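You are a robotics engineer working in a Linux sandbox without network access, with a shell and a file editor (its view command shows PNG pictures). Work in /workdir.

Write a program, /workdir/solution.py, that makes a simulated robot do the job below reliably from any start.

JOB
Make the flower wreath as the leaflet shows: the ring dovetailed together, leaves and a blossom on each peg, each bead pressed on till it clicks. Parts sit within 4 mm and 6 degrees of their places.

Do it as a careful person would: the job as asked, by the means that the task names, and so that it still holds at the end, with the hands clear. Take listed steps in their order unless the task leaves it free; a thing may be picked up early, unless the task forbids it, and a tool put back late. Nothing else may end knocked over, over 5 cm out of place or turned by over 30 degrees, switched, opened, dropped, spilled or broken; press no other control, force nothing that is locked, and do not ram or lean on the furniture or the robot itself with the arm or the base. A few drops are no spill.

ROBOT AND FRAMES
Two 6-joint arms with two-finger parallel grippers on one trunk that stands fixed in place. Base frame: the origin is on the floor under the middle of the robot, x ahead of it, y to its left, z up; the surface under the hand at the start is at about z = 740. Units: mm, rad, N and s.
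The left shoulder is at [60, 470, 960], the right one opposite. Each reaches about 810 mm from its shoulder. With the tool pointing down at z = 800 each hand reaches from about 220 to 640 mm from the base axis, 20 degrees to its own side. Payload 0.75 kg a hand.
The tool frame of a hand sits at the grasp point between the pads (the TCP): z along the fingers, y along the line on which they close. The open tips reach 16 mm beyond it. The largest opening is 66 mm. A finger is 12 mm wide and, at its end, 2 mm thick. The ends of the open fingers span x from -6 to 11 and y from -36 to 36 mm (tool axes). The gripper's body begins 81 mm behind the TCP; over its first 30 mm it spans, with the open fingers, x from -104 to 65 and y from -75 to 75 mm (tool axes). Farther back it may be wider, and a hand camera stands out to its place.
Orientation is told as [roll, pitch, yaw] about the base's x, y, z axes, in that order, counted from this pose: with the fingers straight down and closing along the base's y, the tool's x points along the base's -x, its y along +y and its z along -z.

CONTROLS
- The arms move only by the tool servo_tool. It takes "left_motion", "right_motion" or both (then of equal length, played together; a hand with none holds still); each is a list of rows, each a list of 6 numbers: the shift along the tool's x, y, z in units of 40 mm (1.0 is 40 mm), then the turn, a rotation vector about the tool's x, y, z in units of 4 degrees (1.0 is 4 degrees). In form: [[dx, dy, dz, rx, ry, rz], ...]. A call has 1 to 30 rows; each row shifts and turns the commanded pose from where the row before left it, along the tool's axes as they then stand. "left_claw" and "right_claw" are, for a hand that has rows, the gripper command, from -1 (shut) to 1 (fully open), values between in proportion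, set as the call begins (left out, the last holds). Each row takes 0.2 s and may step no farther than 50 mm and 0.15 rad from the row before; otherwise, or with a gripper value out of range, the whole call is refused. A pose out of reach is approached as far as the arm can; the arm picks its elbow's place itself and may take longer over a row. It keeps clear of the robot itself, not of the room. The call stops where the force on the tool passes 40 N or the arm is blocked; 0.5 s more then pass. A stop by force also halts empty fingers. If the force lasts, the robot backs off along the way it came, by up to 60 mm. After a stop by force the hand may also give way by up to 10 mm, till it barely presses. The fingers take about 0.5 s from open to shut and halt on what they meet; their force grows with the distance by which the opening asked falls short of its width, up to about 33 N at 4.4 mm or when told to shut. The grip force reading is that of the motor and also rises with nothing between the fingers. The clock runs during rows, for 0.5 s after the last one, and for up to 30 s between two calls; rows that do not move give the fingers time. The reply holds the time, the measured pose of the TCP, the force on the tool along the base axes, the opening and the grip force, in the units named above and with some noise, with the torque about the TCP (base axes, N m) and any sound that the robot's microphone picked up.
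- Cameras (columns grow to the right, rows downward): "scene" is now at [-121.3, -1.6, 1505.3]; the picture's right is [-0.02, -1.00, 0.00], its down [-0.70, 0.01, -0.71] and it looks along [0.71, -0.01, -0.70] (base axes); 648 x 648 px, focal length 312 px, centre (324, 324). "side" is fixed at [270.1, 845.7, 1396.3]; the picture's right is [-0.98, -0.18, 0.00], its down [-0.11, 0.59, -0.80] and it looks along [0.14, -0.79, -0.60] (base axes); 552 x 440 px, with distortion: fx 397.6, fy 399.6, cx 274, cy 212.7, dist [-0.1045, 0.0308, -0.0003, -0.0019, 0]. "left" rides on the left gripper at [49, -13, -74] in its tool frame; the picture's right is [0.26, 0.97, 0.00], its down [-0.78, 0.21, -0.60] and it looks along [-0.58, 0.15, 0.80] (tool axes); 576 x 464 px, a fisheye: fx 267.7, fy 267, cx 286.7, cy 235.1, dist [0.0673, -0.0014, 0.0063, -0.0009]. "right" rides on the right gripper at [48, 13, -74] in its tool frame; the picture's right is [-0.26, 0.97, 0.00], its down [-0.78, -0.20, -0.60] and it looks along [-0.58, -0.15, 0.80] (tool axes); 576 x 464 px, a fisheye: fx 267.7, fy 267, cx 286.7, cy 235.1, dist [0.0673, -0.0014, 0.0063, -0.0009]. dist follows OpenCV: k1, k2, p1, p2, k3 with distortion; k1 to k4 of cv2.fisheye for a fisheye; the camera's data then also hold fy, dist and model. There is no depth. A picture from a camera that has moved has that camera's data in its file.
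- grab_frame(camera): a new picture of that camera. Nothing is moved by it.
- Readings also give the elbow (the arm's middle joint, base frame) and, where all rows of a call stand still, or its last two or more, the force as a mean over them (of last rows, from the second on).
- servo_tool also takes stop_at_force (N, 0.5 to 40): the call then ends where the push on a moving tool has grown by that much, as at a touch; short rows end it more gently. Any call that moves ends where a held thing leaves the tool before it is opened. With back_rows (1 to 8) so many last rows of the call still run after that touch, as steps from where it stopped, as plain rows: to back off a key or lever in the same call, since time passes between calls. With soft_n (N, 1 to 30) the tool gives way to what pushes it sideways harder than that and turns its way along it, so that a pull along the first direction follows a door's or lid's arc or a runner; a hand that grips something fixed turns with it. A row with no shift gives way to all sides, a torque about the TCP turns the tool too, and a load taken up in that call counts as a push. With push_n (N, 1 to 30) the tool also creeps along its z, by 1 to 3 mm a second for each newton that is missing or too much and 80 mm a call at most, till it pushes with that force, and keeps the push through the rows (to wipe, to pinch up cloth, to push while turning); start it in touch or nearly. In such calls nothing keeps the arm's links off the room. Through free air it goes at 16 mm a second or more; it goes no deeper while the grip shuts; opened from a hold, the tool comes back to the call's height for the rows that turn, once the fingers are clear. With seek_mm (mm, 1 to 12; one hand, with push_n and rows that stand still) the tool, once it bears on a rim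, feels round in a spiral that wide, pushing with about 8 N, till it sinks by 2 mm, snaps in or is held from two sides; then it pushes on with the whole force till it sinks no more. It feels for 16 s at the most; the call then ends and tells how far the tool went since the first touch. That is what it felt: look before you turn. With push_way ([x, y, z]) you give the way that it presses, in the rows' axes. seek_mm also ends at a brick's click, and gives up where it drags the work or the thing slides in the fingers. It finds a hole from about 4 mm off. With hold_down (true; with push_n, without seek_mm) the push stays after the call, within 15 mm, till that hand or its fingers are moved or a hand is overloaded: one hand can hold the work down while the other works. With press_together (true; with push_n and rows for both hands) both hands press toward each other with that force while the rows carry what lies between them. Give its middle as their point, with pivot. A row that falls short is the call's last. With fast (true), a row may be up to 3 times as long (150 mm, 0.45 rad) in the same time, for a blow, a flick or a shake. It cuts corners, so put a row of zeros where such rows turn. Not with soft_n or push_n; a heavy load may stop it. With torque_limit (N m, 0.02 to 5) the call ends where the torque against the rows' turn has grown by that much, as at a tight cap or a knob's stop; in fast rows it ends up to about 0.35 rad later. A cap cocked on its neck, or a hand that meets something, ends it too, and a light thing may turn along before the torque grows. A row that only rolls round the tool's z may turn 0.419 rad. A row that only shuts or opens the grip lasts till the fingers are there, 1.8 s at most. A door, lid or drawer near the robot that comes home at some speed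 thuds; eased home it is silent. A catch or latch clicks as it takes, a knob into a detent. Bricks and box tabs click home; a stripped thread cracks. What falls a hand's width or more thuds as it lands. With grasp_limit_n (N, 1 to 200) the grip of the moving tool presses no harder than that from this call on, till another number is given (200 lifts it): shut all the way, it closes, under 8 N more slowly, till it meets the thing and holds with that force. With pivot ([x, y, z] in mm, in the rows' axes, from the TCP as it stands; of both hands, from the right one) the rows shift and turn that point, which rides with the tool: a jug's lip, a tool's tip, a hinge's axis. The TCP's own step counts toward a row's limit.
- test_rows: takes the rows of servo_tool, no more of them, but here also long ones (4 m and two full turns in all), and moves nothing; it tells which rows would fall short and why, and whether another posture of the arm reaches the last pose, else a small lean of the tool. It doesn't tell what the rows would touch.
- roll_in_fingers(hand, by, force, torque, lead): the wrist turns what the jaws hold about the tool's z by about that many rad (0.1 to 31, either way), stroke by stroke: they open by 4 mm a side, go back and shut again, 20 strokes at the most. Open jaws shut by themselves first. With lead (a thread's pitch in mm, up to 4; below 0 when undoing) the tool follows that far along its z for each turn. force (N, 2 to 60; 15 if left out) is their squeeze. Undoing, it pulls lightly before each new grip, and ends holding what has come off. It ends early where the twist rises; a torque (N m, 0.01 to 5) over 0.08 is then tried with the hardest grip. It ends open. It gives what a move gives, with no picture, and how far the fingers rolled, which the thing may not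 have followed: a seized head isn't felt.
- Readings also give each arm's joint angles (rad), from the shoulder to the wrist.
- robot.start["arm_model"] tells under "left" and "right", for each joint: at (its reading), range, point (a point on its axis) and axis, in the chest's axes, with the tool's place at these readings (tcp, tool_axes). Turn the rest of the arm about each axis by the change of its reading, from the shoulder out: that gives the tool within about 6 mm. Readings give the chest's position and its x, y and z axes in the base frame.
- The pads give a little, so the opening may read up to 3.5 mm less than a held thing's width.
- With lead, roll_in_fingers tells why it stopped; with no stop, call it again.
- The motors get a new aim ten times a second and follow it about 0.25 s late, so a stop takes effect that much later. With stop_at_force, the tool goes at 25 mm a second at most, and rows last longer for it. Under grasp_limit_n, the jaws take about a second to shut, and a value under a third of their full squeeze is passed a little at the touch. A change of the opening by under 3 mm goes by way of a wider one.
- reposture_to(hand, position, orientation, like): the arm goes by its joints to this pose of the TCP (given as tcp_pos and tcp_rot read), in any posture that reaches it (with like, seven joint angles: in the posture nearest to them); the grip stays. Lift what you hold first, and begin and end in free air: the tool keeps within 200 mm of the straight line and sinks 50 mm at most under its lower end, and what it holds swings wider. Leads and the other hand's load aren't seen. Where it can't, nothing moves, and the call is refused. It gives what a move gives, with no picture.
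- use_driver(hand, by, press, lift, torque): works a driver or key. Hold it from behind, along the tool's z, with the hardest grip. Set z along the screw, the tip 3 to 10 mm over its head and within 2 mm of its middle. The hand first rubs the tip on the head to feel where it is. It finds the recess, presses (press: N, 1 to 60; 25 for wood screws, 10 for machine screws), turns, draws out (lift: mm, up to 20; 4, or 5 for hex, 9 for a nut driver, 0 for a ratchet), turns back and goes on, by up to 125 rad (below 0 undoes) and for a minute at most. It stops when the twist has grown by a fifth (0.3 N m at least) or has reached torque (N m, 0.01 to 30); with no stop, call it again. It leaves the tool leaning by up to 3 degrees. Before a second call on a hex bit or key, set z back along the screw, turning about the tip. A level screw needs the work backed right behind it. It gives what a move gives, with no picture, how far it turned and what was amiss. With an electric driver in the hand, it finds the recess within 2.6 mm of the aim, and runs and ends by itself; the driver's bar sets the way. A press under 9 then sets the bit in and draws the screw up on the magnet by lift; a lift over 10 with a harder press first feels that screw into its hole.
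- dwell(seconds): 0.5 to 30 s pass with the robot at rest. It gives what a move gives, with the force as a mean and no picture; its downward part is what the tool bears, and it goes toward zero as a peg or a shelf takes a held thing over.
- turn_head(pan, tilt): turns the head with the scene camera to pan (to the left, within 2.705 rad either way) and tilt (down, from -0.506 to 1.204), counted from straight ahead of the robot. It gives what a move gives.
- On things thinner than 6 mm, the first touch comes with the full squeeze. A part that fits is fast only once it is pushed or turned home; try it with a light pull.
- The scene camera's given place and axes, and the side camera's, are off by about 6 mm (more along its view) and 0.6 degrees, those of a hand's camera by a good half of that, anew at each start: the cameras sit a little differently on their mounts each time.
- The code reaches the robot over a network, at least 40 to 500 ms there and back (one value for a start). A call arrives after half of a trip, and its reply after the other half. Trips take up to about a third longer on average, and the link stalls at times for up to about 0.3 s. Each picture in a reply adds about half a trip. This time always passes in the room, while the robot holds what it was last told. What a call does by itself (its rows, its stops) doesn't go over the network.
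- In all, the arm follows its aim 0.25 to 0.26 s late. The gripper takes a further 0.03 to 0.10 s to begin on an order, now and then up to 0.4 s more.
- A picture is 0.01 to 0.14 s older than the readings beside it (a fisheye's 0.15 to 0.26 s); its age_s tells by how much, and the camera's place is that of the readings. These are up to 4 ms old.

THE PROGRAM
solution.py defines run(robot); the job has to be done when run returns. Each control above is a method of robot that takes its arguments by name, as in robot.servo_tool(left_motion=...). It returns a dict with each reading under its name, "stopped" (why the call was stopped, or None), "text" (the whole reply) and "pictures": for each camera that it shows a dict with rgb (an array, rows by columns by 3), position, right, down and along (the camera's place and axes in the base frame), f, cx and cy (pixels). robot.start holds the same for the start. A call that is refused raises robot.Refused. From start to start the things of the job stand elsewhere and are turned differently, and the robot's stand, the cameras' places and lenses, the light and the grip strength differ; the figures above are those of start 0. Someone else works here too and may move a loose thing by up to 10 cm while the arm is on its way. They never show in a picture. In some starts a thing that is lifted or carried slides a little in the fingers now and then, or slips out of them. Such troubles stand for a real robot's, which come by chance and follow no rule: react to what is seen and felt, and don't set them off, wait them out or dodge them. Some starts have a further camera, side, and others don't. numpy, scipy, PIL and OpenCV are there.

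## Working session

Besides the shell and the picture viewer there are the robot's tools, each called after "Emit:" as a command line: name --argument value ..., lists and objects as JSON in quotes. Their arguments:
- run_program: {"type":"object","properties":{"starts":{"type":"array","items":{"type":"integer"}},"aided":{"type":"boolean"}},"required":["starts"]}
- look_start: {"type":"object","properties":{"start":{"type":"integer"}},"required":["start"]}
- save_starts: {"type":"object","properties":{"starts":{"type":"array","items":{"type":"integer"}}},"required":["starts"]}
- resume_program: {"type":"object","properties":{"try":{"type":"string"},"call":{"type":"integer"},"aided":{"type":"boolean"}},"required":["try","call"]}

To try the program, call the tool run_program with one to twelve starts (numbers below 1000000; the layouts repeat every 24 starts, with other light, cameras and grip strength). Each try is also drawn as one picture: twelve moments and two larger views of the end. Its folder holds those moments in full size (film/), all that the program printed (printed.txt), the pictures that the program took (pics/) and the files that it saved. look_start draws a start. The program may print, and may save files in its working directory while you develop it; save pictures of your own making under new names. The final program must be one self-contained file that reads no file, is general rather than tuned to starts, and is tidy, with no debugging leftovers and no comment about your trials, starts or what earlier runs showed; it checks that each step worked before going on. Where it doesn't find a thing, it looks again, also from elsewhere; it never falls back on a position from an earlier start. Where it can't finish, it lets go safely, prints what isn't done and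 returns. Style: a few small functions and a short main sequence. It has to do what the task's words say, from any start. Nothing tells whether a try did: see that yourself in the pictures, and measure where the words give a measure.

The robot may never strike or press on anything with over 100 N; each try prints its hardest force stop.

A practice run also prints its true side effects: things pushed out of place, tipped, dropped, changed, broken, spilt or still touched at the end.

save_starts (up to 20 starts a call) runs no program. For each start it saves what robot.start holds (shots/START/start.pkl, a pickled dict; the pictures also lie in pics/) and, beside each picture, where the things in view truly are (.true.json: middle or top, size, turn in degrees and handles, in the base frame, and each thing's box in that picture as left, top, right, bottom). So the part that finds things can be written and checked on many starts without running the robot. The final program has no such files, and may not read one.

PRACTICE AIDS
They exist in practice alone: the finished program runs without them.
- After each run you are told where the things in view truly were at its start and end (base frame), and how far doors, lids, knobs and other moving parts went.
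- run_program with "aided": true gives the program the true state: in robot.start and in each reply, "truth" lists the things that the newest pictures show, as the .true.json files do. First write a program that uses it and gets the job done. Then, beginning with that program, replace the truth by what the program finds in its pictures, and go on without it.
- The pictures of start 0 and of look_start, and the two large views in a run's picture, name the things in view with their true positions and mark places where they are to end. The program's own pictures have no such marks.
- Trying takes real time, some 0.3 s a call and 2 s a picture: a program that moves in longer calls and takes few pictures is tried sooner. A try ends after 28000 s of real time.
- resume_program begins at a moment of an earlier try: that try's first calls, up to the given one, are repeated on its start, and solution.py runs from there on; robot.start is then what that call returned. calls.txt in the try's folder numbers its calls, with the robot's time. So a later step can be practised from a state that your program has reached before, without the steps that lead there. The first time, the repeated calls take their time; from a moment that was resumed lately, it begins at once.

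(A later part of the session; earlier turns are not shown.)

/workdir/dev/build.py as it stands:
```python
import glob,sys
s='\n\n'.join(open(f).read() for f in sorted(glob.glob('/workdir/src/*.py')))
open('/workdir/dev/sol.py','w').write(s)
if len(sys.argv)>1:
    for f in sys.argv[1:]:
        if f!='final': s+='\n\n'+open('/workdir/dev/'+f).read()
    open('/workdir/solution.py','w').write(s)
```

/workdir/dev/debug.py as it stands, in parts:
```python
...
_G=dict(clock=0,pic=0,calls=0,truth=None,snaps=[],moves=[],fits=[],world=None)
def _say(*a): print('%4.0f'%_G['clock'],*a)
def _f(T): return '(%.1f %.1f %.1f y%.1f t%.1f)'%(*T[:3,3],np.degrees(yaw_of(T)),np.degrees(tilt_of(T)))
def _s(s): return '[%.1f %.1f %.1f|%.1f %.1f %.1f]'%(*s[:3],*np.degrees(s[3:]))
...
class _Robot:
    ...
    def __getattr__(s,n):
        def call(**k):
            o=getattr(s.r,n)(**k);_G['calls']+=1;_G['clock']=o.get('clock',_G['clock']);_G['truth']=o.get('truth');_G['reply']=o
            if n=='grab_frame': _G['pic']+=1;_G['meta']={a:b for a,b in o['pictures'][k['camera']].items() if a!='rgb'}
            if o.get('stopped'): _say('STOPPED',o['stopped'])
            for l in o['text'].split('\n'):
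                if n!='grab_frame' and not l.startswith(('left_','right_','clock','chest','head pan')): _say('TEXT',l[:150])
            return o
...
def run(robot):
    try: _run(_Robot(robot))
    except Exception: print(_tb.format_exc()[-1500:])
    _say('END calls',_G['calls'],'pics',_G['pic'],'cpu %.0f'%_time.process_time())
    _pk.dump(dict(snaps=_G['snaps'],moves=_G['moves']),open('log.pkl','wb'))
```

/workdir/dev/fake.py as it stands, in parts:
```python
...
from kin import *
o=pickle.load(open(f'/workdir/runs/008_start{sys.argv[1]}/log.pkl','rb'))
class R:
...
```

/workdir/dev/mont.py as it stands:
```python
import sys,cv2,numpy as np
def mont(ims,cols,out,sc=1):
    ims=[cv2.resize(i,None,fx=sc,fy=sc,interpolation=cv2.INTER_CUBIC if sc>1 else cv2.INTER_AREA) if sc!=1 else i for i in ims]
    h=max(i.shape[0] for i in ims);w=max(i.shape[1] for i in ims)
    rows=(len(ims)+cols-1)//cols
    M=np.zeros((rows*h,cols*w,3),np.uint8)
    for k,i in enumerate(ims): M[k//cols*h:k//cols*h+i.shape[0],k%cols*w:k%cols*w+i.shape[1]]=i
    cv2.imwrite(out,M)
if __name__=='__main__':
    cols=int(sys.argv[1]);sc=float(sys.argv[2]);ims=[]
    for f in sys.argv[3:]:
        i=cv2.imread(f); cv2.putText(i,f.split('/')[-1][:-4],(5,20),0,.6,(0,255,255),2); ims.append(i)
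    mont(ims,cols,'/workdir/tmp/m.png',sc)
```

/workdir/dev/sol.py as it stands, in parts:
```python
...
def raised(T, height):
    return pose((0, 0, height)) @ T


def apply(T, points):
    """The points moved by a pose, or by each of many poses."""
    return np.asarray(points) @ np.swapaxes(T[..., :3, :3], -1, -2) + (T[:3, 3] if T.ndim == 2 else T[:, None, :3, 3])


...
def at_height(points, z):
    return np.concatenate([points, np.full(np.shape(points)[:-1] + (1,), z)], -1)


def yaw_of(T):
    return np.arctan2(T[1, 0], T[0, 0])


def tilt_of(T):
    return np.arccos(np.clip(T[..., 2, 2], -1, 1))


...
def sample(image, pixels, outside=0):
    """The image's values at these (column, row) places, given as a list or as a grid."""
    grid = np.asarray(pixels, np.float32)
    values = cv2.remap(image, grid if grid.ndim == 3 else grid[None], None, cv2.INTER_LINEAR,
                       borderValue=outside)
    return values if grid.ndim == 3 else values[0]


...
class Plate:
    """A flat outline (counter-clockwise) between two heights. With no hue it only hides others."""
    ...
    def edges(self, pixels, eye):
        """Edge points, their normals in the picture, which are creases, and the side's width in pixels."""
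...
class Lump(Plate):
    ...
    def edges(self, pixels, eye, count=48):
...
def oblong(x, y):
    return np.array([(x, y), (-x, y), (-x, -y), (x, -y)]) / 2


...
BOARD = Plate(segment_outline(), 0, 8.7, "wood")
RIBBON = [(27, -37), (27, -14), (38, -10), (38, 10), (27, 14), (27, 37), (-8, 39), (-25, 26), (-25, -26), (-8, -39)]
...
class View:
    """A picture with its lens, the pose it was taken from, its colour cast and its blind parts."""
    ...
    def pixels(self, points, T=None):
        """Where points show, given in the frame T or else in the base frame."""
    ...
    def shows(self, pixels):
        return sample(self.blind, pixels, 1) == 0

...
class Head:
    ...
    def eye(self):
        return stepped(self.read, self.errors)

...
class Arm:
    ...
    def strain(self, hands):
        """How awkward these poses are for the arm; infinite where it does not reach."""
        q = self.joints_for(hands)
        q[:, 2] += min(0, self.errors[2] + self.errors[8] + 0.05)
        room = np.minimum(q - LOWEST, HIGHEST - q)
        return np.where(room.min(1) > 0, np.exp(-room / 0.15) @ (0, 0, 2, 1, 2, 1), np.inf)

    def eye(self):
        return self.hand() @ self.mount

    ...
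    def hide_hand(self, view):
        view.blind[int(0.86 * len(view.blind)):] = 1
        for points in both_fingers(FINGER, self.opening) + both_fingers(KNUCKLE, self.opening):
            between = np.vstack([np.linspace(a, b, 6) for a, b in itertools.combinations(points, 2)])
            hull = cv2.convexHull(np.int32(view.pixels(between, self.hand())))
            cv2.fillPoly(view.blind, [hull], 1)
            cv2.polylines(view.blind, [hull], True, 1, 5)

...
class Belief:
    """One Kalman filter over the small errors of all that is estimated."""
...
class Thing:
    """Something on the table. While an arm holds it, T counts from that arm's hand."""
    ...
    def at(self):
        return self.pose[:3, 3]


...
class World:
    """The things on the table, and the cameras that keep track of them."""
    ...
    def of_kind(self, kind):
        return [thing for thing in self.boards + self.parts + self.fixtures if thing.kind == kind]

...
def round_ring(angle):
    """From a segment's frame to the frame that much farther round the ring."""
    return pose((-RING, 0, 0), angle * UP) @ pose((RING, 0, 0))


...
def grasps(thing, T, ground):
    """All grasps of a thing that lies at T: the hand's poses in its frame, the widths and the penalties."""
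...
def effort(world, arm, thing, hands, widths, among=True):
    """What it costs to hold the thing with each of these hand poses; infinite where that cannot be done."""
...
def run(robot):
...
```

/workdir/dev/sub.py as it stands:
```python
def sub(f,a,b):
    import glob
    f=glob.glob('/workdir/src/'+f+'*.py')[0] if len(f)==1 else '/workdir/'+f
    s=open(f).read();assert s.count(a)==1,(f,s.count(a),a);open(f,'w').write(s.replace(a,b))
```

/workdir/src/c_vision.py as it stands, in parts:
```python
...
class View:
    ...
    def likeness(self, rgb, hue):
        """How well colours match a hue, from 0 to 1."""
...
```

View /workdir/start0/pics/000_scene.png

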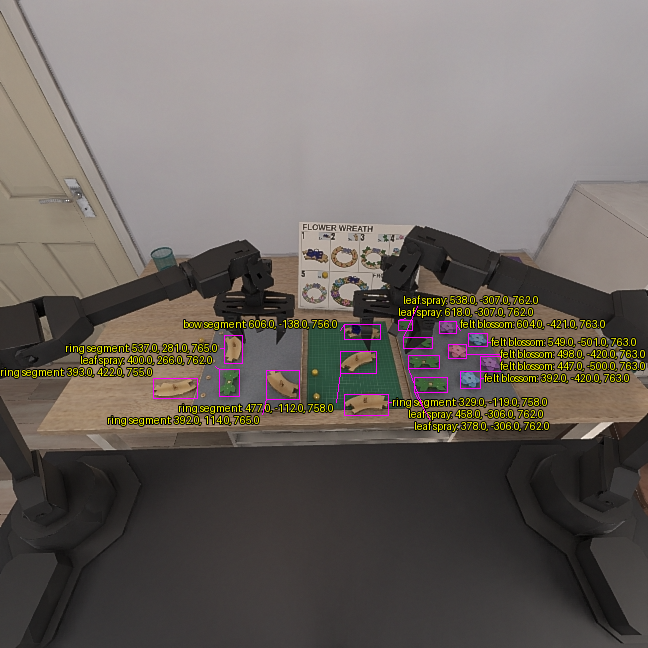

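Emit:
run_program --starts '[0,1,3]' --aided true

```text
start 0: the program ran to its end; ended at 83 s after 36 calls; force stops 0; side effects: none; picture: runs/013_start0/film.png
truly, at the start (base frame, mm): bow segment middle [606.0, -138.0, 756.0], turned -94.0 degrees; ring segment middle [329.0, -119.0, 758.0], turned -81.0 degrees; leaf spray middle [618.0, -307.0, 762.0], turned -90.0 degrees; felt blossom middle [549.0, -501.0, 763.0], turned -67.0 degrees; ring segment middle [393.0, 422.0, 755.0], turned 101.0 degrees; leaf spray middle [538.0, -307.0, 762.0], turned -90.0 degrees; felt blossom middle [604.0, -421.0, 763.0], turned -44.0 degrees; ring segment middle [537.0, 281.0, 765.0], turned -167.0 degrees; leaf spray middle [458.0, -306.0, 762.0], turned -90.0 degrees; felt blossom middle [498.0, -420.0, 763.0], turned -21.0 degrees; ring segment middle [477.0, -112.0, 758.0], turned -59.0 degrees; leaf spray middle [378.0, -306.0, 762.0], turned -90.0 degrees; felt blossom middle [447.0, -500.0, 763.0], turned 2.0 degrees; ring segment middle [392.0, 114.0, 765.0], turned 50.0 degrees; leaf spray middle [400.0, 266.0, 762.0], turned 0.0 degrees; felt blossom middle [392.0, -420.0, 763.0], turned 25.0 degrees
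truly, at the end (base frame, mm): bow segment middle [606.0, -138.0, 756.0], turned -94.0 degrees; ring segment middle [329.0, -119.0, 758.0], turned -81.0 degrees; leaf spray middle [618.0, -307.0, 762.0], turned -90.0 degrees; felt blossom middle [549.0, -501.0, 763.0], turned -67.0 degrees; ring segment middle [393.0, 422.0, 755.0], turned 101.0 degrees; leaf spray middle [538.0, -307.0, 762.0], turned -90.0 degrees; felt blossom middle [604.0, -421.0, 763.0], turned -44.0 degrees; ring segment middle [537.0, 281.0, 765.0], turned -167.0 degrees; leaf spray middle [458.0, -306.0, 762.0], turned -90.0 degrees; felt blossom middle [498.0, -420.0, 763.0], turned -21.0 degrees; ring segment middle [477.0, -112.0, 758.0], turned -59.0 degrees; leaf spray middle [378.0, -306.0, 762.0], turned -90.0 degrees; felt blossom middle [447.0, -500.0, 763.0], turned 2.0 degrees; ring segment middle [392.0, 114.0, 765.0], turned 50.0 degrees; leaf spray middle [400.0, 266.0, 762.0], turned 0.0 degrees; felt blossom middle [392.0, -420.0, 763.0], turned 25.0 degrees
ow a turn about the tool's z of: [4.887, -1.047]
  54  look#9 l le1 se3 se4 tr1 0.1s
  59 TEXT left joints allow a turn about the tool's z of: [3.665, -2.443]
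  59  look#10 l be2 be3 se3 tr1 0.1s
  64 TEXT left joints allow a turn about the tool's z of: [1.92, -4.014]
  64  look#11 l be3 bo0 ma0 se1 se2 tr1 0.1s
  71 TEXT left joints allow a turn about the tool's z of: [5.061, -0.873]
  71  look#12 l bo0 le0 ma0 se0 se1 se2 tr0 0.1s
  78 TEXT left joints allow a turn about the tool's z of: [2.094, -4.014]
  78  look#13 l be0 be1 bo0 le0 le2 le3 ma0 se0 se2 0.1s
  78 ring (540.4 -53.0 743.0 y20.0 t0.0) 2 errors [array([-0.7,  0.8,  0.2,  2.1,  0. ,  0.3]), array([-1.6,  0.1, -0.5,  3.7, -2.1,  1.9])]
  78 PICK call 33 bo0 left cost inf w42 (607.7 -142.6 743.5 y-4.2 t0.4) lean -42 at [ -8.2 -38.6   4.7] to (488.0 156.0 750.0 y30.0 t0.0)
  82 TEXT left joints allow a turn about the tool's z of: [1.571, -4.363]
  82  look#14 l be1 bo0 ma0 se0 se2 0.1s
  83 TEXT left hand out of reach, approached as far as the arm can: row 3 (row 3: joint 2 at its end (1 is at the shoulder); short by 6.0 mm and 0.0 rad)
  83 TEXT left joints allow a turn about the tool's z of: [1.571, -4.363]
Traceback (most recent call last):
  File "solution.py", line 1301, in run
    try: _run(_Robot(robot))
         ~~~~^^^^^^^^^^^^^^^
  File "solution.py", line 1238, in run
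    lay_down(world, move_aside(world, thing, [goal]))
    ~~~~~~~~^^^^^^^^^^^^^^^^^^^^^^^^^^^^^^^^^^^^^^^^^
  File "solution.py", line 1169, in lay_down
    pick(world, move)
    ~~~~^^^^^^^^^^^^^
  File "solution.py", line 1277, in h
    r=f(*a,**k)
  File "solution.py", line 1129, in pick
    arm.glide(raised(thing.T @ grasp, 20), opening=max(width + 2 * FINGER_GAP, 40))
    ~~~~~~~~~^^^^^^^^^^^^^^^^^^^^^^^^^^^^^^^^^^^^^^^^^^^^^^^^^^^^^^^^^^^^^^^^^^^^^^
  File "solution.py", line 644, in glide
    return self.follow([self.joints_for(stepped(start, step * share)) for share in shares], **options)
           ~~~~~~~~~~~^^^^^^^^^^^^^^^^^^^^^^^^^^^^^^^^^^^^^^^^^^^^^^^^^^^^^^^^^^^^^^^^^^^^^^^^^^^^^^^^
  File "solution.py", line 1277, in h
    r=f(*a,**k)
  File "solution.py", line 637, in follow
    return self.send(rows[1:] + rows[-1:] * rest, opening)
           ~~~~~~~~~^^^^^^^^^^^^^^^^^^^^^^^^^^^^^^^^^^^^^^
  File "solution.py", line 623, in send
    raise Trouble(f"the {self.side} arm stopped: {reply['stopped'] or 'out of reach'}")
<run_path>.Trouble: the left arm stopped: out of reach

  83 END calls 36 pics 14 cpu 5

start 1: the program ran to its end; ended at 147 s after 87 calls; force stops 0; side effects: none; picture: runs/013_start1/film.png
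truly, at the start (base frame, mm): bow segment middle [478.0, 39.0, 756.0], turned -76.0 degrees; ring segment middle [494.0, 188.0, 763.0], turned 102.0 degrees; leaf spray middle [598.0, -174.0, 762.0], turned -92.0 degrees; felt blossom middle [522.0, -365.0, 763.0], turned -69.0 degrees; ring segment middle [511.0, 553.0, 755.0], turned -177.0 degrees; leaf spray middle [518.0, -171.0, 762.0], turned -92.0 degrees; felt blossom middle [580.0, -287.0, 763.0], turned -46.0 degrees; ring segment middle [400.0, 543.0, 762.0], turned 85.0 degrees; leaf spray middle [439.0, -167.0, 762.0], turned -92.0 degrees; felt blossom middle [474.0, -282.0, 763.0], turned -23.0 degrees; ring segment middle [581.0, 86.0, 758.0], turned -86.0 degrees; leaf spray middle [359.0, -164.0, 762.0], turned -92.0 degrees; felt blossom middle [420.0, -360.0, 763.0], turned 0.0 degrees; ring segment middle [351.0, 197.0, 764.0], turned -96.0 degrees; leaf spray middle [400.0, 416.0, 762.0], turned 0.0 degrees; felt blossom middle [368.0, -278.0, 763.0], turned 23.0 degrees
truly, at the end (base frame, mm): bow segment middle [478.0, 39.0, 756.0], turned -76.0 degrees; ring segment middle [538.0, 406.0, 765.0], turned 150.0 degrees; leaf spray middle [598.0, -174.0, 762.0], turned -92.0 degrees; felt blossom middle [522.0, -365.0, 763.0], turned -69.0 degrees; ring segment middle [511.0, 553.0, 755.0], turned -177.0 degrees; leaf spray middle [518.0, -171.0, 762.0], turned -92.0 degrees; felt blossom middle [580.0, -287.0, 763.0], turned -46.0 degrees; ring segment middle [400.0, 543.0, 762.0], turned 85.0 degrees; leaf spray middle [439.0, -167.0, 762.0], turned -92.0 degrees; felt blossom middle [474.0, -282.0, 763.0], turned -23.0 degrees; ring segment middle [491.0, 300.0, 765.0], turned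 0.0 degrees; leaf spray middle [359.0, -164.0, 762.0], turned -92.0 degrees; felt blossom middle [420.0, -360.0, 763.0], turned 0.0 degrees; ring segment middle [351.0, 197.0, 764.0], turned -96.0 degrees; leaf spray middle [400.0, 416.0, 762.0], turned 0.0 degrees; felt blossom middle [368.0, -278.0, 763.0], turned 23.0 degrees
18 TEXT left joints allow a turn about the tool's z of: [2.443, -3.665]
 118  look#20 l be3 bo0 ma0 se0 se1 se2 tr1 0.1s
 119 TEXT left joints allow a turn about the tool's z of: [2.443, -3.665]
 120 TEXT left joints allow a turn about the tool's z of: [2.443, -3.665]
 121 TEXT left joints allow a turn about the tool's z of: [2.443, -3.665]
 121  line_up True n 2 off 0.90 -0.8
 122 TEXT left joints allow a turn about the tool's z of: [2.443, -3.665]
 123 TEXT left joints allow a turn about the tool's z of: [2.443, -3.491]
 123  sink n 2 off 0.78 -1.4
 125 TEXT left joints allow a turn about the tool's z of: [2.443, -3.491]
 125  grip 0.0 -> 41.7
 126 TEXT left joints allow a turn about the tool's z of: [2.443, -3.665]
 130 TEXT left joints allow a turn about the tool's z of: [2.618, -3.316]
 130  look#21 l be4 se0 se1 se3 tr1 0.1s
 132 TEXT left joints allow a turn about the tool's z of: [2.793, -3.316]
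 132  look#22 l be4 se0 se1 se3 tr1 0.1s
 133 TEXT left joints allow a turn about the tool's z of: [2.793, -3.316]
 134 TEXT left joints allow a turn about the tool's z of: [2.793, -3.316]
 135 TEXT left joints allow a turn about the tool's z of: [2.793, -3.316]
 135  line_up True n 3 off 0.52 0.3
 136 TEXT left joints allow a turn about the tool's z of: [2.793, -3.316]
 137 TEXT left joints allow a turn about the tool's z of: [2.793, -3.316]
 137  sink n 2 off 0.28 0.5
 139 TEXT left joints allow a turn about the tool's z of: [2.793, -3.316]
 139  grip 52.7 -> 52.5
 140 TEXT left joints allow a turn about the tool's z of: [2.793, -3.316]
 142 TEXT left joints allow a turn about the tool's z of: [2.793, -3.316]
 142  look#23 l be3 be4 se0 se1 se3 tr1 0.1s
 142 PICK call 85 bo0 left cost inf w42 (467.9 35.4 742.8 y13.6 t0.4) lean -42 at [ -8.2 -38.6   4.7] to (608.0 276.0 750.0 y180.0 t0.0)
 147 TEXT left joints allow a turn about the tool's z of: [1.396, -4.538]
 147  look#24 l ma0 MISS bo0 0.0s
Traceback (most recent call last):
  File "solution.py", line 1301, in run
    try: _run(_Robot(robot))
         ~~~~^^^^^^^^^^^^^^^
  File "solution.py", line 1238, in run
    lay_down(world, move_aside(world, thing, [goal]))
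    ~~~~~~~~^^^^^^^^^^^^^^^^^^^^^^^^^^^^^^^^^^^^^^^^^
  File "solution.py", line 1169, in lay_down
    pick(world, move)
    ~~~~^^^^^^^^^^^^^
  File "solution.py", line 1277, in h
    r=f(*a,**k)
  File "solution.py", line 1126, in pick
    raise Lost(thing)
<run_path>.Lost: the bow does not show where it was

 147 END calls 87 pics 24 cpu 7

start 3: the program ran to its end; ended at 113 s after 60 calls; force stops 0; side effects: none; picture: runs/013_start3/film.png
truly, at the start (base frame, mm): bow segment middle [457.0, -40.0, 756.0], turned -3.0 degrees; ring segment middle [565.0, 16.0, 758.0], turned -93.0 degrees; leaf spray middle [583.0, -235.0, 762.0], turned -90.0 degrees; felt blossom middle [517.0, -430.0, 763.0], turned -67.0 degrees; ring segment middle [595.0, 174.0, 765.0], turned -22.0 degrees; leaf spray middle [503.0, -235.0, 762.0], turned -90.0 degrees; felt blossom middle [571.0, -349.0, 763.0], turned -44.0 degrees; ring segment middle [634.0, 480.0, 761.0], turned 7.0 degrees; leaf spray middle [424.0, -236.0, 762.0], turned -90.0 degrees; felt blossom middle [465.0, -349.0, 763.0], turned -21.0 degrees; ring segment middle [427.0, 176.0, 765.0], turned -143.0 degrees; leaf spray middle [344.0, -237.0, 762.0], turned -90.0 degrees; felt blossom middle [415.0, -429.0, 763.0], turned 2.0 degrees; ring segment middle [409.0, 278.0, 765.0], turned 0.0 degrees; leaf spray middle [400.0, 366.0, 762.0], turned 0.0 degrees; felt blossom middle [358.0, -350.0, 763.0], turned 25.0 degrees
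truly, at the end (base frame, mm): bow segment middle [457.0, -40.0, 756.0], turned -3.0 degrees; ring segment middle [536.0, 370.0, 765.0], turned 30.0 degrees; leaf spray middle [583.0, -235.0, 762.0], turned -90.0 degrees; felt blossom middle [517.0, -430.0, 763.0], turned -67.0 degrees; ring segment middle [595.0, 174.0, 765.0], turned -22.0 degrees; leaf spray middle [503.0, -235.0, 762.0], turned -90.0 degrees; felt blossom middle [571.0, -349.0, 763.0], turned -44.0 degrees; ring segment middle [634.0, 480.0, 761.0], turned 7.0 degrees; leaf spray middle [424.0, -236.0, 762.0], turned -90.0 degrees; felt blossom middle [465.0, -349.0, 763.0], turned -21.0 degrees; ring segment middle [427.0, 176.0, 765.0], turned -143.0 degrees; leaf spray middle [344.0, -237.0, 762.0], turned -90.0 degrees; felt blossom middle [415.0, -429.0, 763.0], turned 2.0 degrees; ring segment middle [409.0, 278.0, 765.0], turned 0.0 degrees; leaf spray middle [400.0, 366.0, 762.0], turned 0.0 degrees; felt blossom middle [358.0, -350.0, 763.0], turned 25.0 degrees
67, -2.967]
  79  look#15 l bo0 ma0 se2 0.0s
  80 TEXT left joints allow a turn about the tool's z of: [2.967, -3.142]
  81 TEXT left joints allow a turn about the tool's z of: [2.967, -2.967]
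  82 TEXT left joints allow a turn about the tool's z of: [2.967, -3.142]
  82  line_up True n 2 off 0.40 -0.4
  84 TEXT left joints allow a turn about the tool's z of: [2.967, -3.142]
  85 TEXT left joints allow a turn about the tool's z of: [2.967, -2.967]
  85  sink n 2 off 0.76 0.5
  86 TEXT left joints allow a turn about the tool's z of: [2.967, -2.967]
  86  grip 0.0 -> 4.7
  88 TEXT left joints allow a turn about the tool's z of: [2.967, -2.967]
  94 TEXT left joints allow a turn about the tool's z of: [5.061, -0.873]
  94  look#16 l be0 be1 be3 le2 se2 se3 tr1 0.1s
  96 TEXT left joints allow a turn about the tool's z of: [5.236, -0.873]
  96  look#17 l be4 le2 se2 tr1 0.1s
  98 TEXT left joints allow a turn about the tool's z of: [5.236, -0.873]
  99 TEXT left joints allow a turn about the tool's z of: [5.236, -0.873]
 100 TEXT left joints allow a turn about the tool's z of: [5.236, -0.873]
 100  line_up True n 3 off 0.59 0.2
 101 TEXT left joints allow a turn about the tool's z of: [5.236, -0.873]
 102 TEXT left joints allow a turn about the tool's z of: [5.236, -0.873]
 103 TEXT left joints allow a turn about the tool's z of: [5.236, -0.698]
 103  sink n 3 off 0.65 1.1
 105 TEXT left joints allow a turn about the tool's z of: [5.236, -0.698]
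 105  grip 15.7 -> 15.8
 106 TEXT left joints allow a turn about the tool's z of: [5.061, -0.873]
 108 TEXT left joints allow a turn about the tool's z of: [5.061, -0.873]
 108  look#18 l be3 be4 le2 se2 se3 tr1 0.1s
 108 PICK call 58 bo0 left cost inf w42 (461.0 -46.2 743.1 y87.0 t0.4) lean -42 at [ -8.2 -38.6   4.7] to (536.0 252.0 750.0 y120.0 t0.0)
 113 TEXT left joints allow a turn about the tool's z of: [4.014, -1.92]
 113  look#19 l ma0 MISS bo0 0.0s
Traceback (most recent call last):
  File "solution.py", line 1301, in run
    try: _run(_Robot(robot))
         ~~~~^^^^^^^^^^^^^^^
  File "solution.py", line 1238, in run
    lay_down(world, move_aside(world, thing, [goal]))
    ~~~~~~~~^^^^^^^^^^^^^^^^^^^^^^^^^^^^^^^^^^^^^^^^^
  File "solution.py", line 1169, in lay_down
    pick(world, move)
    ~~~~^^^^^^^^^^^^^
  File "solution.py", line 1277, in h
    r=f(*a,**k)
  File "solution.py", line 1126, in pick
    raise Lost(thing)
<run_path>.Lost: the bow does not show where it was

 113 END calls 60 pics 19 cpu 6
```

```bash
cd /workdir && cat > dev/e1.py <<'E'
from sub import sub
sub('dev/debug.py','''def _say(*a): print(''','''_out=open('log.txt','w');_print=print
def print(*a): _print(*a,file=_out,flush=True)
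def _say(*a): print(''')
sub('dev/debug.py',"""'chest','head pan')):""","""'chest','head pan','left joints allow','right joints allow')):""")
E
python3 dev/e1.py; rm -f tmp/m.png; python3 dev/mont.py 3 1 runs/013_start0/pics/01[2-4]_left.png runs/013_start1/pics/01[2-3]_left.png runs/013_start3/pics/012_left.png
```

```text
[ WARN:0@0.008] global loadsave.cpp:275 findDecoder imread_('runs/013_start0/pics/01[2-4]_left.png'): can't open/read file: check file path/integrity
[ WARN:0@0.008] global loadsave.cpp:275 findDecoder imread_('runs/013_start1/pics/01[2-3]_left.png'): can't open/read file: check file path/integrity
[ WARN:0@0.008] global loadsave.cpp:275 findDecoder imread_('runs/013_start3/pics/012_left.png'): can't open/read file: check file path/integrity
Traceback (most recent call last):
  File "/workdir/dev/mont.py", line 13, in <module>
    mont(ims,cols,'/workdir/tmp/m.png',sc)
    ~~~~^^^^^^^^^^^^^^^^^^^^^^^^^^^^^^^^^^
  File "/workdir/dev/mont.py", line 4, in mont
    h=max(i.shape[0] for i in ims);w=max(i.shape[1] for i in ims)
  File "/workdir/dev/mont.py", line 4, in <genexpr>
    h=max(i.shape[0] for i in ims);w=max(i.shape[1] for i in ims)
          ^^^^^^^
AttributeError: 'NoneType' object has no attribute 'shape'
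```

View /workdir/tmp/m.png

```text
The path /workdir/tmp/m.png does not exist. Please provide a valid path.
```

```bash
cd /workdir && ls runs/013_start0 runs/013_start0/pics runs/013_start1/pics | head -80; head -c 1500 runs/013_start0/calls.txt
```

```text
runs/013_start0:
calls.txt
film
film.png
log.pkl
pics
printed.txt
solution.py

runs/013_start0/pics:
000_left.json
000_left.png
000_right.json
000_right.png
000_scene.json
000_scene.png
000_side.json
000_side.png
007_scene.json
007_scene.png
009_right.json
009_right.png
012_right.json
012_right.png
014_right.json
014_right.png
017_right.json
017_right.png
019_right.json
019_right.png
022_right.json
022_right.png
029_left.json
029_left.png
031_left.json
031_left.png
034_left.json
034_left.png
036_left.json
036_left.png
039_left.json
039_left.png
042_left.json
042_left.png
044_left.json
044_left.png

runs/013_start1/pics:
000_left.json
000_left.png
000_right.json
000_right.png
000_scene.json
000_scene.png
000_side.json
000_side.png
008_scene.json
008_scene.png
011_right.json
011_right.png
013_right.json
013_right.png
016_right.json
016_right.png
018_right.json
018_right.png
021_right.json
021_right.png
023_right.json
023_right.png
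030_left.json
030_left.png
032_left.json
032_left.png
035_left.json
035_left.png
038_left.json
038_left.png
040_left.json
040_left.png
1 2.4 s reposture_to
2 3.2 s servo_tool
3 5.8 s reposture_to
4 6.7 s servo_tool
5 8.0 s turn_head
6 8.2 s grab_frame
7 13.0 s servo_tool
8 13.1 s grab_frame
9 17.5 s servo_tool
10 17.6 s grab_frame
11 22.1 s servo_tool
12 22.3 s grab_frame
13 28.9 s servo_tool
14 29.1 s grab_frame
15 32.8 s servo_tool
16 33.0 s grab_frame
17 36.8 s servo_tool
18 36.9 s grab_frame
19 43.0 s servo_tool
20 43.9 s reposture_to
21 44.8 s servo_tool
22 49.7 s servo_tool
23 49.8 s grab_frame
24 54.2 s servo_tool
25 54.4 s grab_frame
26 59.1 s servo_tool
27 59.3 s grab_frame
28 63.8 s servo_tool
29 64.0 s grab_frame
30 70.6 s servo_tool
31 70.8 s grab_frame
32 77.5 s servo_tool
33 77.7 s grab_frame
34 81.6 s servo_tool
35 81.8 s grab_frame
36 83.2 s servo_tool
```

```bash
cd /workdir && cat > dev/rp.py <<'E'
"""replay helpers: load(run) ; world(snap,'pre'|'post') -> (world, camera, view)"""
from sol import *
import pickle,glob,zlib,sys,time
np.set_printoptions(precision=2,suppress=True,linewidth=200)
def f(T): return '(%.1f %.1f %.1f y%.1f t%.1f)'%(*T[:3,3],np.degrees(yaw_of(T)),np.degrees(tilt_of(T)))
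def s6(s): return '[%.2f %.2f %.2f|%.2f %.2f %.2f]'%(*s[:3],*np.degrees(s[3:]))
def folder(run):
    a,b=run.split('_') if '_' in run else (None,run)
    return sorted(glob.glob('/workdir/runs/%s_start%s'%('%03d'%int(a) if a else '*',b)))[-1]
def load(run):
    d=folder(run);log=pickle.load(open(d+'/log.pkl','rb'))
    pics=sorted([p for p in glob.glob(d+'/pics/*.png') if '/000_' not in p],key=lambda p:int(p.split('/')[-1].split('_')[0]))
    pics=pics[len(pics)-log.get('npic',len(pics)):]
    log['pics']=pics
    for s in log['snaps']: s['file']=pics[s['pic']-1]
    log['by']={s['pic']:s for s in log['snaps']}
    return log
def name(w,t): return t.kind[:2]+str(w.of_kind(t.kind).index(t))
def thing(w,n): return [t for t in w.boards+w.parts+w.fixtures if name(w,t)==n][0]
def restore(st):
    w=World.__new__(World);w.robot=None;w.belief=Belief();w.boards,w.parts,w.fixtures=[],[],[]
    if st['P']:
        P=np.frombuffer(zlib.decompress(st['P'])).reshape(st['n'],st['n']);w.belief.P=P+np.triu(P,1).T
    cams=[]
    for cls,d in zip((Head,Arm,Arm),st['cams']):
        c=cls.__new__(cls);c.__dict__.update({k:(v.copy() if hasattr(v,'copy') else v) for k,v in d.items()});c.belief=w.belief;c.held=None;cams.append(c);w.belief.nodes.append(c)
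    w.head,w.arms=cams[0],cams[1:];w.middle=st['middle']
    for kind,T,holder,span,g,*more in st['things']:
        t=Thing(kind,T.copy());getattr(w,g).append(t)
        if more: t.__dict__.update(more[0])
        if span is not None: t.span=span;w.belief.nodes.append(t)
        if holder: t.holder=w.arms[holder=='right'];t.holder.held=t
    for k,v in st.get('extra',{}).items(): setattr(w,k,{a:thing(w,b) for a,b in v.items()})
    return w
def world(s,which='pre'):
    w=restore(s[which]);cam={'head':w.head,'left':w.arms[0],'right':w.arms[1]}[s['cam']]
    v=View(dict(s['meta'],rgb=cv2.imread(s['file'])[...,::-1]),cam.eye(),cam.cast)
    if cam is not w.head: cam.hide_hand(v)
    return w,cam,v
def draw(w,v,sc=1,crop=None,plain=False,label=''):
    im=np.uint8(v.rgb[...,::-1]);x0,y0=0,0
    if crop: x0,y0,x1,y1=crop;im=im[y0:y1,x0:x1]
    im=cv2.resize(im,None,fx=sc,fy=sc,interpolation=cv2.INTER_CUBIC)
    for t in [] if plain else w.boards+w.parts+w.fixtures:
        T=t.pose
        if (inv(v.T)@T)[2,3]<0: continue
        for so in t.solids:
            p=so.edges(lambda p:v.pixels(p,T),apply(inv(T),v.T[:3,3]))[0];px=v.pixels(p,T)
            for q,ok in zip(px,v.shows(px)):
                c=((q-(x0,y0)+.5)*sc-.5).round().astype(int)
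                if ok and 0<=c[0]<im.shape[1] and 0<=c[1]<im.shape[0]: im[c[1]:c[1]+1+(sc>1.4),c[0]:c[0]+1+(sc>1.4)]=(0,0,255) if so.hue else (255,255,0)
        c=(v.pixels(t.at[None])[0]-(x0,y0))*sc
        if abs(c).max()<3000: cv2.putText(im,name(w,t),(int(c[0])+12,int(c[1])-12),0,.4,(255,255,255),1)
    cv2.putText(im,label,(5,18),0,.6,(0,255,255),2)
    return im
E
cat > dev/see.py <<'E'
"""see.py RUN n n.. [sc=1] [cols=3] [crop=x0,y0,x1,y1] [pre] [plain]; RUN may be given again between numbers"""
from rp import *
from mont import mont
import os
o=dict(a.split('=') for a in sys.argv if '=' in a);ims=[]
for a in sys.argv[1:]:
    if '_' in a: log=load(a.lstrip('_'))
    elif a[0].isdigit():
        lo,hi=(a.split('-')*2)[:2] if '-' not in a else a.split('-')
        for n in range(int(lo),int(hi)+1):
            if n not in log['by']: ims.append(cv2.imread(log['pics'][n-1]));continue
            w,c,v=world(log['by'][n],'pre' if 'pre' in sys.argv else 'post')
            ims.append(draw(w,v,float(o.get('sc',1)),eval(o.get('crop','None')),'plain' in sys.argv,str(n)))
if os.path.exists('/workdir/tmp/m.png'): os.remove('/workdir/tmp/m.png')
mont(ims,min(len(ims),int(o.get('cols',3))),'/workdir/tmp/m.png')
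E
sed -i "s/moves=_G\['moves'\]),open/moves=_G['moves'],npic=_G['pic']),open/" dev/debug.py
python3 dev/see.py 13_0 12 14 13_1 12 13 20 13_3 15 cols=3
```

```text
(no output)
```

View /workdir/tmp/m.png

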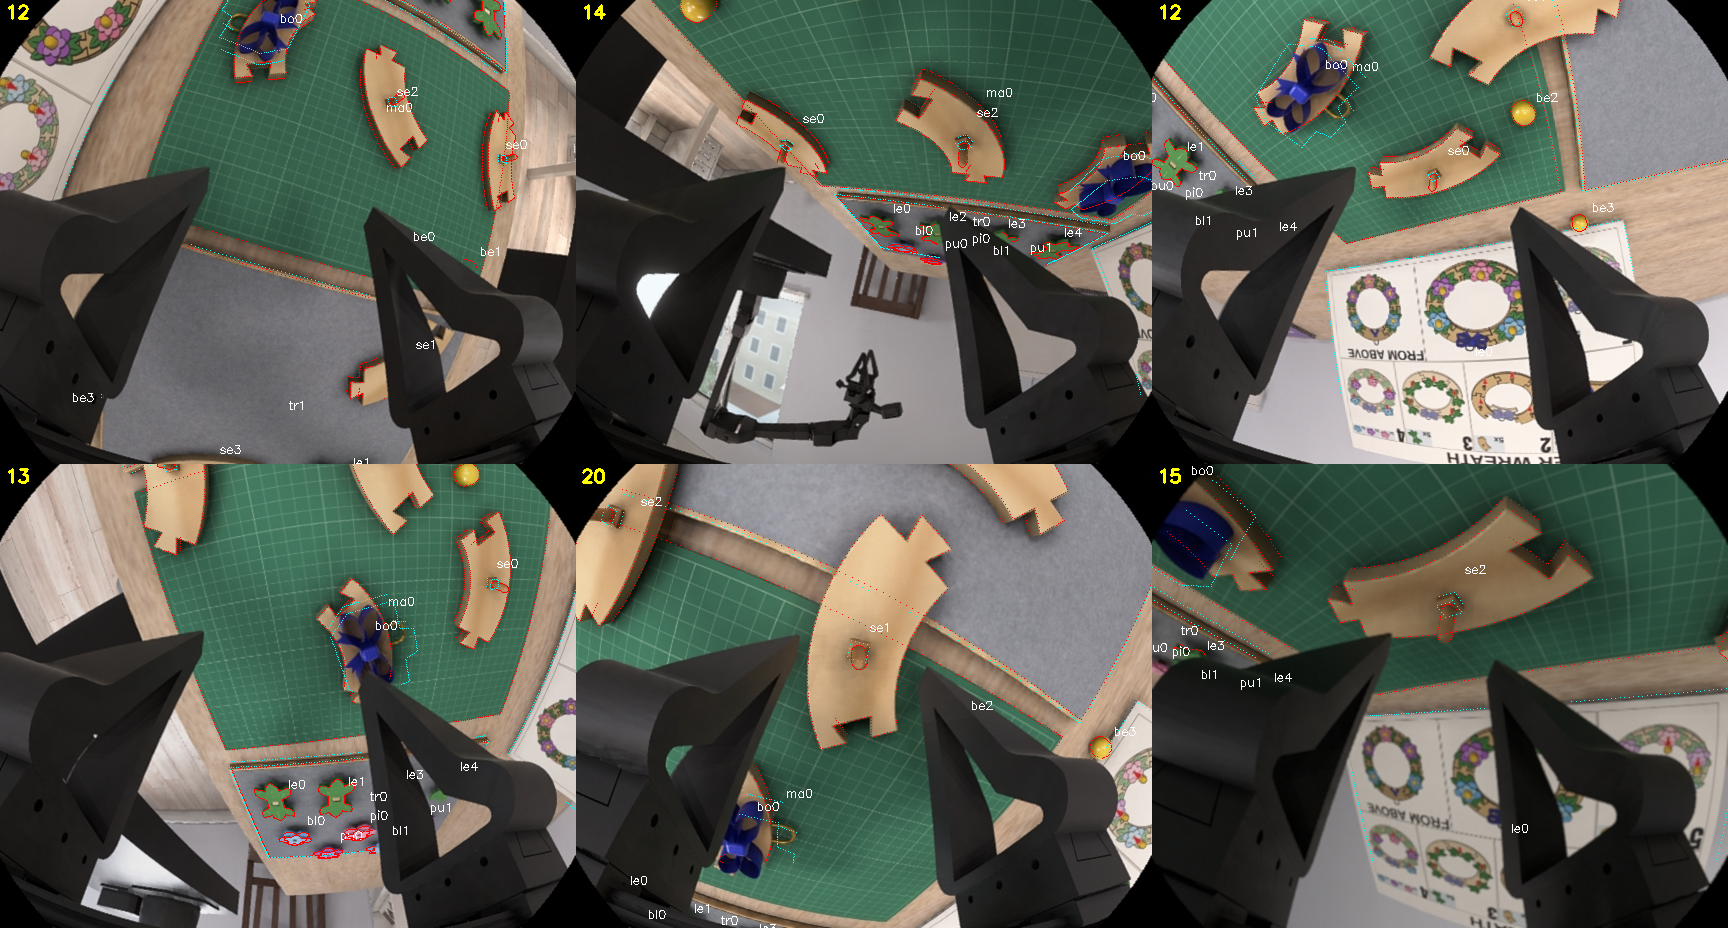

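```bash
cd /workdir && cat > dev/a.py <<'E'
from rp import *
from mont import mont
G=np.stack(np.meshgrid(np.arange(-40,45,.5),np.arange(-62,62,.5),indexing='ij'),-1)
zs=np.arange(0,36,1.);no=np.zeros((len(zs),)+G.shape[:2]);n=no.copy();ims=[]
for r in ('13_0','13_1','13_3'):
  for s in load(r)['snaps']:
    if 'bo0' not in s['seen']: continue
    w,c,v=world(s,'post');T=thing(w,'bo0').T
    e=apply(inv(T),v.T[:3,3])
    if norm(e)>260: continue
    m=np.float32(cv2.dilate(np.uint8(v.likeness(v.rgb,'navy')>.15),np.ones((2,2))))
    for k,z in enumerate(zs):
        px=v.pixels(at_height(G,z),T);ok=v.shows(px);n[k]+=ok;no[k]+=ok*(sample(m,px)<.5)
    i=np.uint8(sample(v.rgb,v.pixels(at_height(G,8.7),T)))[...,::-1].copy();cv2.putText(i,str(e.round()),(3,12),0,.4,(255,255,255));ims.append(i)
occ=(no<=1)
h=np.where(occ[9:].any(0),(occ*zs[:,None,None]).max(0),0)
print(len(ims));print('y:  ',' '.join('%2d'%abs(y) for y in G[0,::8,1]))
for x,row in zip(G[::8,0,0],h[::8,::8]): print('%4d'%x,' '.join('%2d'%a if a else ' .' for a in row))
mont(ims,5,'tmp/m.png',1.3)
E
rm -f tmp/m.png; python3 dev/a.py
```

```text
16
y:   62 58 54 50 46 42 38 34 30 26 22 18 14 10  6  2  2  6 10 14 18 22 26 30 34 38 42 46 50 54 58
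 -40  .  .  .  .  .  .  .  .  .  .  .  .  .  .  .  .  .  .  .  .  .  .  .  .  .  .  .  .  .  .  .
 -36  .  .  .  .  .  .  .  .  .  .  .  .  .  .  .  .  .  .  .  .  .  .  .  .  .  .  .  .  .  .  .
 -32  .  .  .  .  .  .  .  .  .  .  .  .  .  .  .  .  .  .  .  .  .  .  .  .  .  .  .  .  .  .  .
 -28  .  .  .  .  .  .  .  .  .  .  .  .  .  .  .  .  .  .  .  .  .  .  .  .  .  .  .  .  .  .  .
 -24  .  .  .  .  .  .  .  .  .  .  .  .  .  .  .  .  .  .  .  .  .  .  .  .  .  .  .  .  .  .  .
 -20  .  .  .  .  .  .  .  .  .  .  .  . 11  .  .  .  .  .  . 12  .  .  .  .  .  .  .  .  .  .  .
 -16  .  .  .  .  .  .  .  .  .  .  . 13 16 14  .  .  .  . 12 17 20  .  .  .  .  .  .  .  .  .  .
 -12  .  .  .  .  .  .  .  . 15  .  9 18 21 19 11  .  . 11 19 22 20  .  9  .  .  .  .  .  .  .  .
  -8  .  .  .  .  .  .  .  .  .  .  .  . 13 22 21 22 22 18 23 17  .  .  .  .  .  .  .  .  .  .  .
  -4  .  .  .  .  .  .  .  . 23 24 26 28  . 21 25 27 27 25 18 30 31 31  . 14  .  .  .  .  .  .  .
   0  .  .  .  .  .  .  .  . 19 23 26 28 29 28 25 30 30 29 27 29 29 19 23  .  .  .  .  .  .  .  .
   4  .  .  .  .  .  .  .  . 19  .  9 10 15 21 25 28 27 25  .  .  .  . 11 22  .  .  .  .  .  .  .
   8  .  .  .  .  .  .  .  .  .  .  .  .  . 21 17  . 20 20  .  .  .  .  . 18  .  .  .  .  .  .  .
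  12  .  .  .  .  .  .  .  . 23 26 26  . 18  .  .  .  .  .  .  . 22  .  . 14  .  .  .  .  .  .  .
  16  .  .  .  .  .  .  .  .  . 19 16  .  .  .  .  .  .  .  .  .  .  .  .  .  .  .  .  .  .  .  .
  20  .  .  .  .  .  .  .  .  .  .  .  .  .  .  .  .  .  .  .  .  .  .  .  .  .  .  .  .  .  .  .
  24  .  .  .  .  .  .  .  .  .  .  .  .  .  .  .  .  .  .  .  .  .  .  .  .  .  .  .  .  .  .  .
  28  .  .  .  .  .  .  .  .  .  .  .  .  .  .  .  .  .  .  .  .  .  .  .  .  .  .  .  .  .  .  .
  32  .  .  .  .  .  .  .  .  .  .  .  .  .  .  .  .  .  .  .  .  .  .  .  .  .  .  .  .  .  .  .
  36  .  .  .  .  .  .  .  .  .  .  .  .  .  .  .  .  .  .  .  .  .  .  .  .  .  .  .  .  .  .  .
  40  .  .  .  .  .  .  .  .  .  .  .  .  .  .  .  .  .  .  .  .  .  .  .  .  .  .  .  .  .  .  .
  44  .  .  .  .  .  .  .  .  .  .  .  .  .  .  .  .  .  .  .  .  .  .  .  .  .  .  .  .  .  .  .
```

View /workdir/tmp/m.png

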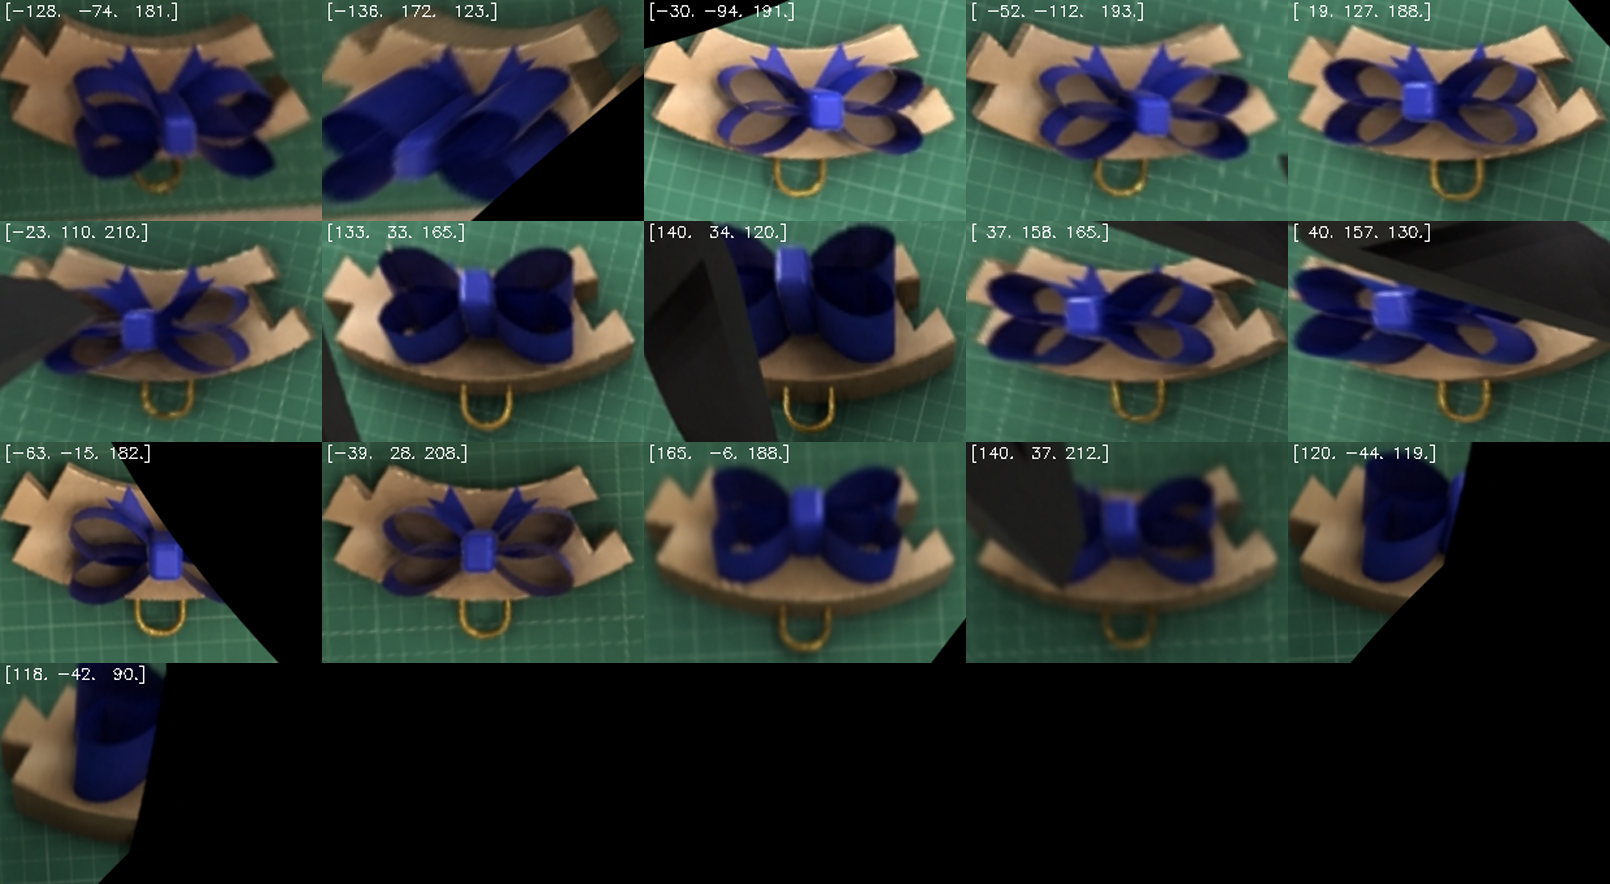

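```bash
cd /workdir && cat > dev/e1.py <<'E'
from sub import sub
sub('b','''RIBBON = [(27, -37), (27, -14), (38, -10), (38, 10), (27, 14), (27, 37), (-8, 39), (-25, 26), (-25, -26), (-8, -39)]
''','''RIBBON = Plate([(15, 28), (10, 34), (-9, 34), (-13, 27), (-13, -27), (-9, -34), (10, -34), (15, -28)], 9, 26)
''')
sub('b','''[BOARD, Plate(RIBBON, 9, 26)]''','''[BOARD, RIBBON, Plate(oblong(16, 20) + (30, 0), 3, 6)]''')
sub('f','''[(raised(round_ring(radians(angle)), 3), 42, 0) for angle in (-24, 24)]''','''[(raised(round_ring(radians(angle)), 3), 42, abs(angle) / 30) for angle in (-12, 12, -22, 22)]''')
E
python3 dev/e1.py; python3 dev/build.py; cat > dev/a.py <<'E'
from rp import *
for r in ('13_0','13_1','13_3'):
    w,c,v=world(load(r)['by'][13],'post');t=thing(w,'bo0');print(f(t.T))
    hands,widths,pen=grasps(t,t.T,743)
    for arm in w.arms:
        print(arm.side,arm.strain(t.T@hands).round(0));print(effort(w,arm,t,t.T@hands,widths).round(0))
E
python3 dev/a.py
```

```text
(607.7 -142.6 743.5 y-4.2 t0.4)
left [inf inf inf inf inf inf inf inf inf inf inf inf inf inf inf inf inf inf inf inf inf inf inf inf inf inf inf inf inf inf inf inf inf inf inf inf inf inf inf inf inf inf inf inf inf inf inf inf inf
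 inf inf inf inf inf inf inf inf inf inf inf inf inf inf inf inf inf inf inf inf inf inf inf]
[inf inf inf inf inf inf inf inf inf inf inf inf inf inf inf inf inf inf inf inf inf inf inf inf inf inf inf inf inf inf inf inf inf inf inf inf inf inf inf inf inf inf inf inf inf inf inf inf inf
 inf inf inf inf inf inf inf inf inf inf inf inf inf inf inf inf inf inf inf inf inf inf inf]
right [inf inf inf inf inf inf  0.  0.  0.  0.  0.  0. inf inf inf inf inf inf inf inf inf inf inf inf inf inf inf inf inf inf inf inf inf inf inf inf inf inf inf inf inf  0.  0.  0.  0.  0.  0.  0.  0.
 inf inf inf inf inf inf inf inf inf inf inf inf inf inf inf inf inf inf inf inf inf inf inf]
[inf inf inf inf inf inf inf inf inf inf inf inf inf inf inf inf inf inf inf inf inf inf inf inf inf inf inf inf inf inf inf inf inf inf inf inf inf inf inf inf inf inf inf inf inf inf inf inf inf
 inf inf inf inf inf inf inf inf inf inf inf inf inf inf inf inf inf inf inf inf inf inf inf]
(469.6 34.8 742.3 y13.4 t0.1)
left [ 0.  0.  0.  0. inf inf inf inf inf inf inf inf inf inf  0.  0.  0.  0. inf  2.  0.  0.  0. inf inf inf inf inf inf inf inf  1.  0.  0.  1. inf  0.  0.  0. inf inf inf inf inf inf inf inf inf inf
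 inf inf  0.  0.  0. inf inf  1.  0.  0. inf inf inf inf inf inf inf inf inf inf  1. inf inf]
[inf inf inf inf inf inf inf inf inf inf inf inf inf inf inf inf inf inf inf inf inf inf inf inf inf inf inf inf inf inf inf inf inf inf inf inf inf inf inf inf inf inf inf inf inf inf inf inf inf
 inf inf inf inf inf inf inf inf inf inf inf inf inf inf inf inf inf inf inf inf inf inf inf]
right [inf inf inf inf inf inf  0.  0.  0.  0.  0.  0. inf inf inf inf inf inf inf inf inf inf inf inf inf inf inf inf inf inf inf inf inf inf inf inf inf inf inf inf inf  0.  0.  0.  0.  1.  0.  0.  1.
 inf inf inf inf inf inf inf inf inf inf inf inf inf inf inf inf inf inf inf inf inf inf inf]
[inf inf inf inf inf inf inf inf inf inf inf inf inf inf inf inf inf inf inf inf inf inf inf inf inf inf inf inf inf inf inf inf inf inf inf inf inf inf inf inf inf inf inf inf inf inf inf inf inf
 inf inf inf inf inf inf inf inf inf inf inf inf inf inf inf inf inf inf inf inf inf inf inf]
(462.7 -42.9 743.0 y86.9 t0.4)
left [ 0.  0. inf inf inf inf inf inf inf inf inf inf inf inf inf inf  0.  0. inf inf inf inf inf inf inf inf inf inf inf inf inf inf inf inf inf inf  0.  0. inf inf inf inf inf inf inf inf inf inf inf
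 inf inf inf  0.  0. inf inf inf inf inf inf inf inf inf inf inf inf inf inf inf inf inf inf]
[inf inf inf inf inf inf inf inf inf inf inf inf inf inf inf inf inf inf inf inf inf inf inf inf inf inf inf inf inf inf inf inf inf inf inf inf inf inf inf inf inf inf inf inf inf inf inf inf inf
 inf inf inf inf inf inf inf inf inf inf inf inf inf inf inf inf inf inf inf inf inf inf inf]
right [ 0.  0.  0.  0.  0. inf inf inf inf inf inf inf inf  0.  0.  0.  0.  0.  0.  0.  0.  0.  0. inf inf inf inf inf inf inf  1.  0.  0.  0.  0.  0.  0.  0.  0.  0. inf inf inf inf inf inf inf inf inf
  1.  0.  0.  0.  0.  1.  1.  0.  0.  0.  0. inf inf inf inf inf inf  1.  0.  0.  0.  1.  1.]
[inf inf inf inf inf inf inf inf inf inf inf inf inf inf inf inf inf inf inf inf inf inf inf inf inf inf inf inf inf inf inf inf inf inf inf inf inf inf inf inf inf inf inf inf inf inf inf inf inf
 inf inf inf inf inf inf inf inf inf inf inf inf inf inf inf inf inf inf inf inf inf inf inf]
```

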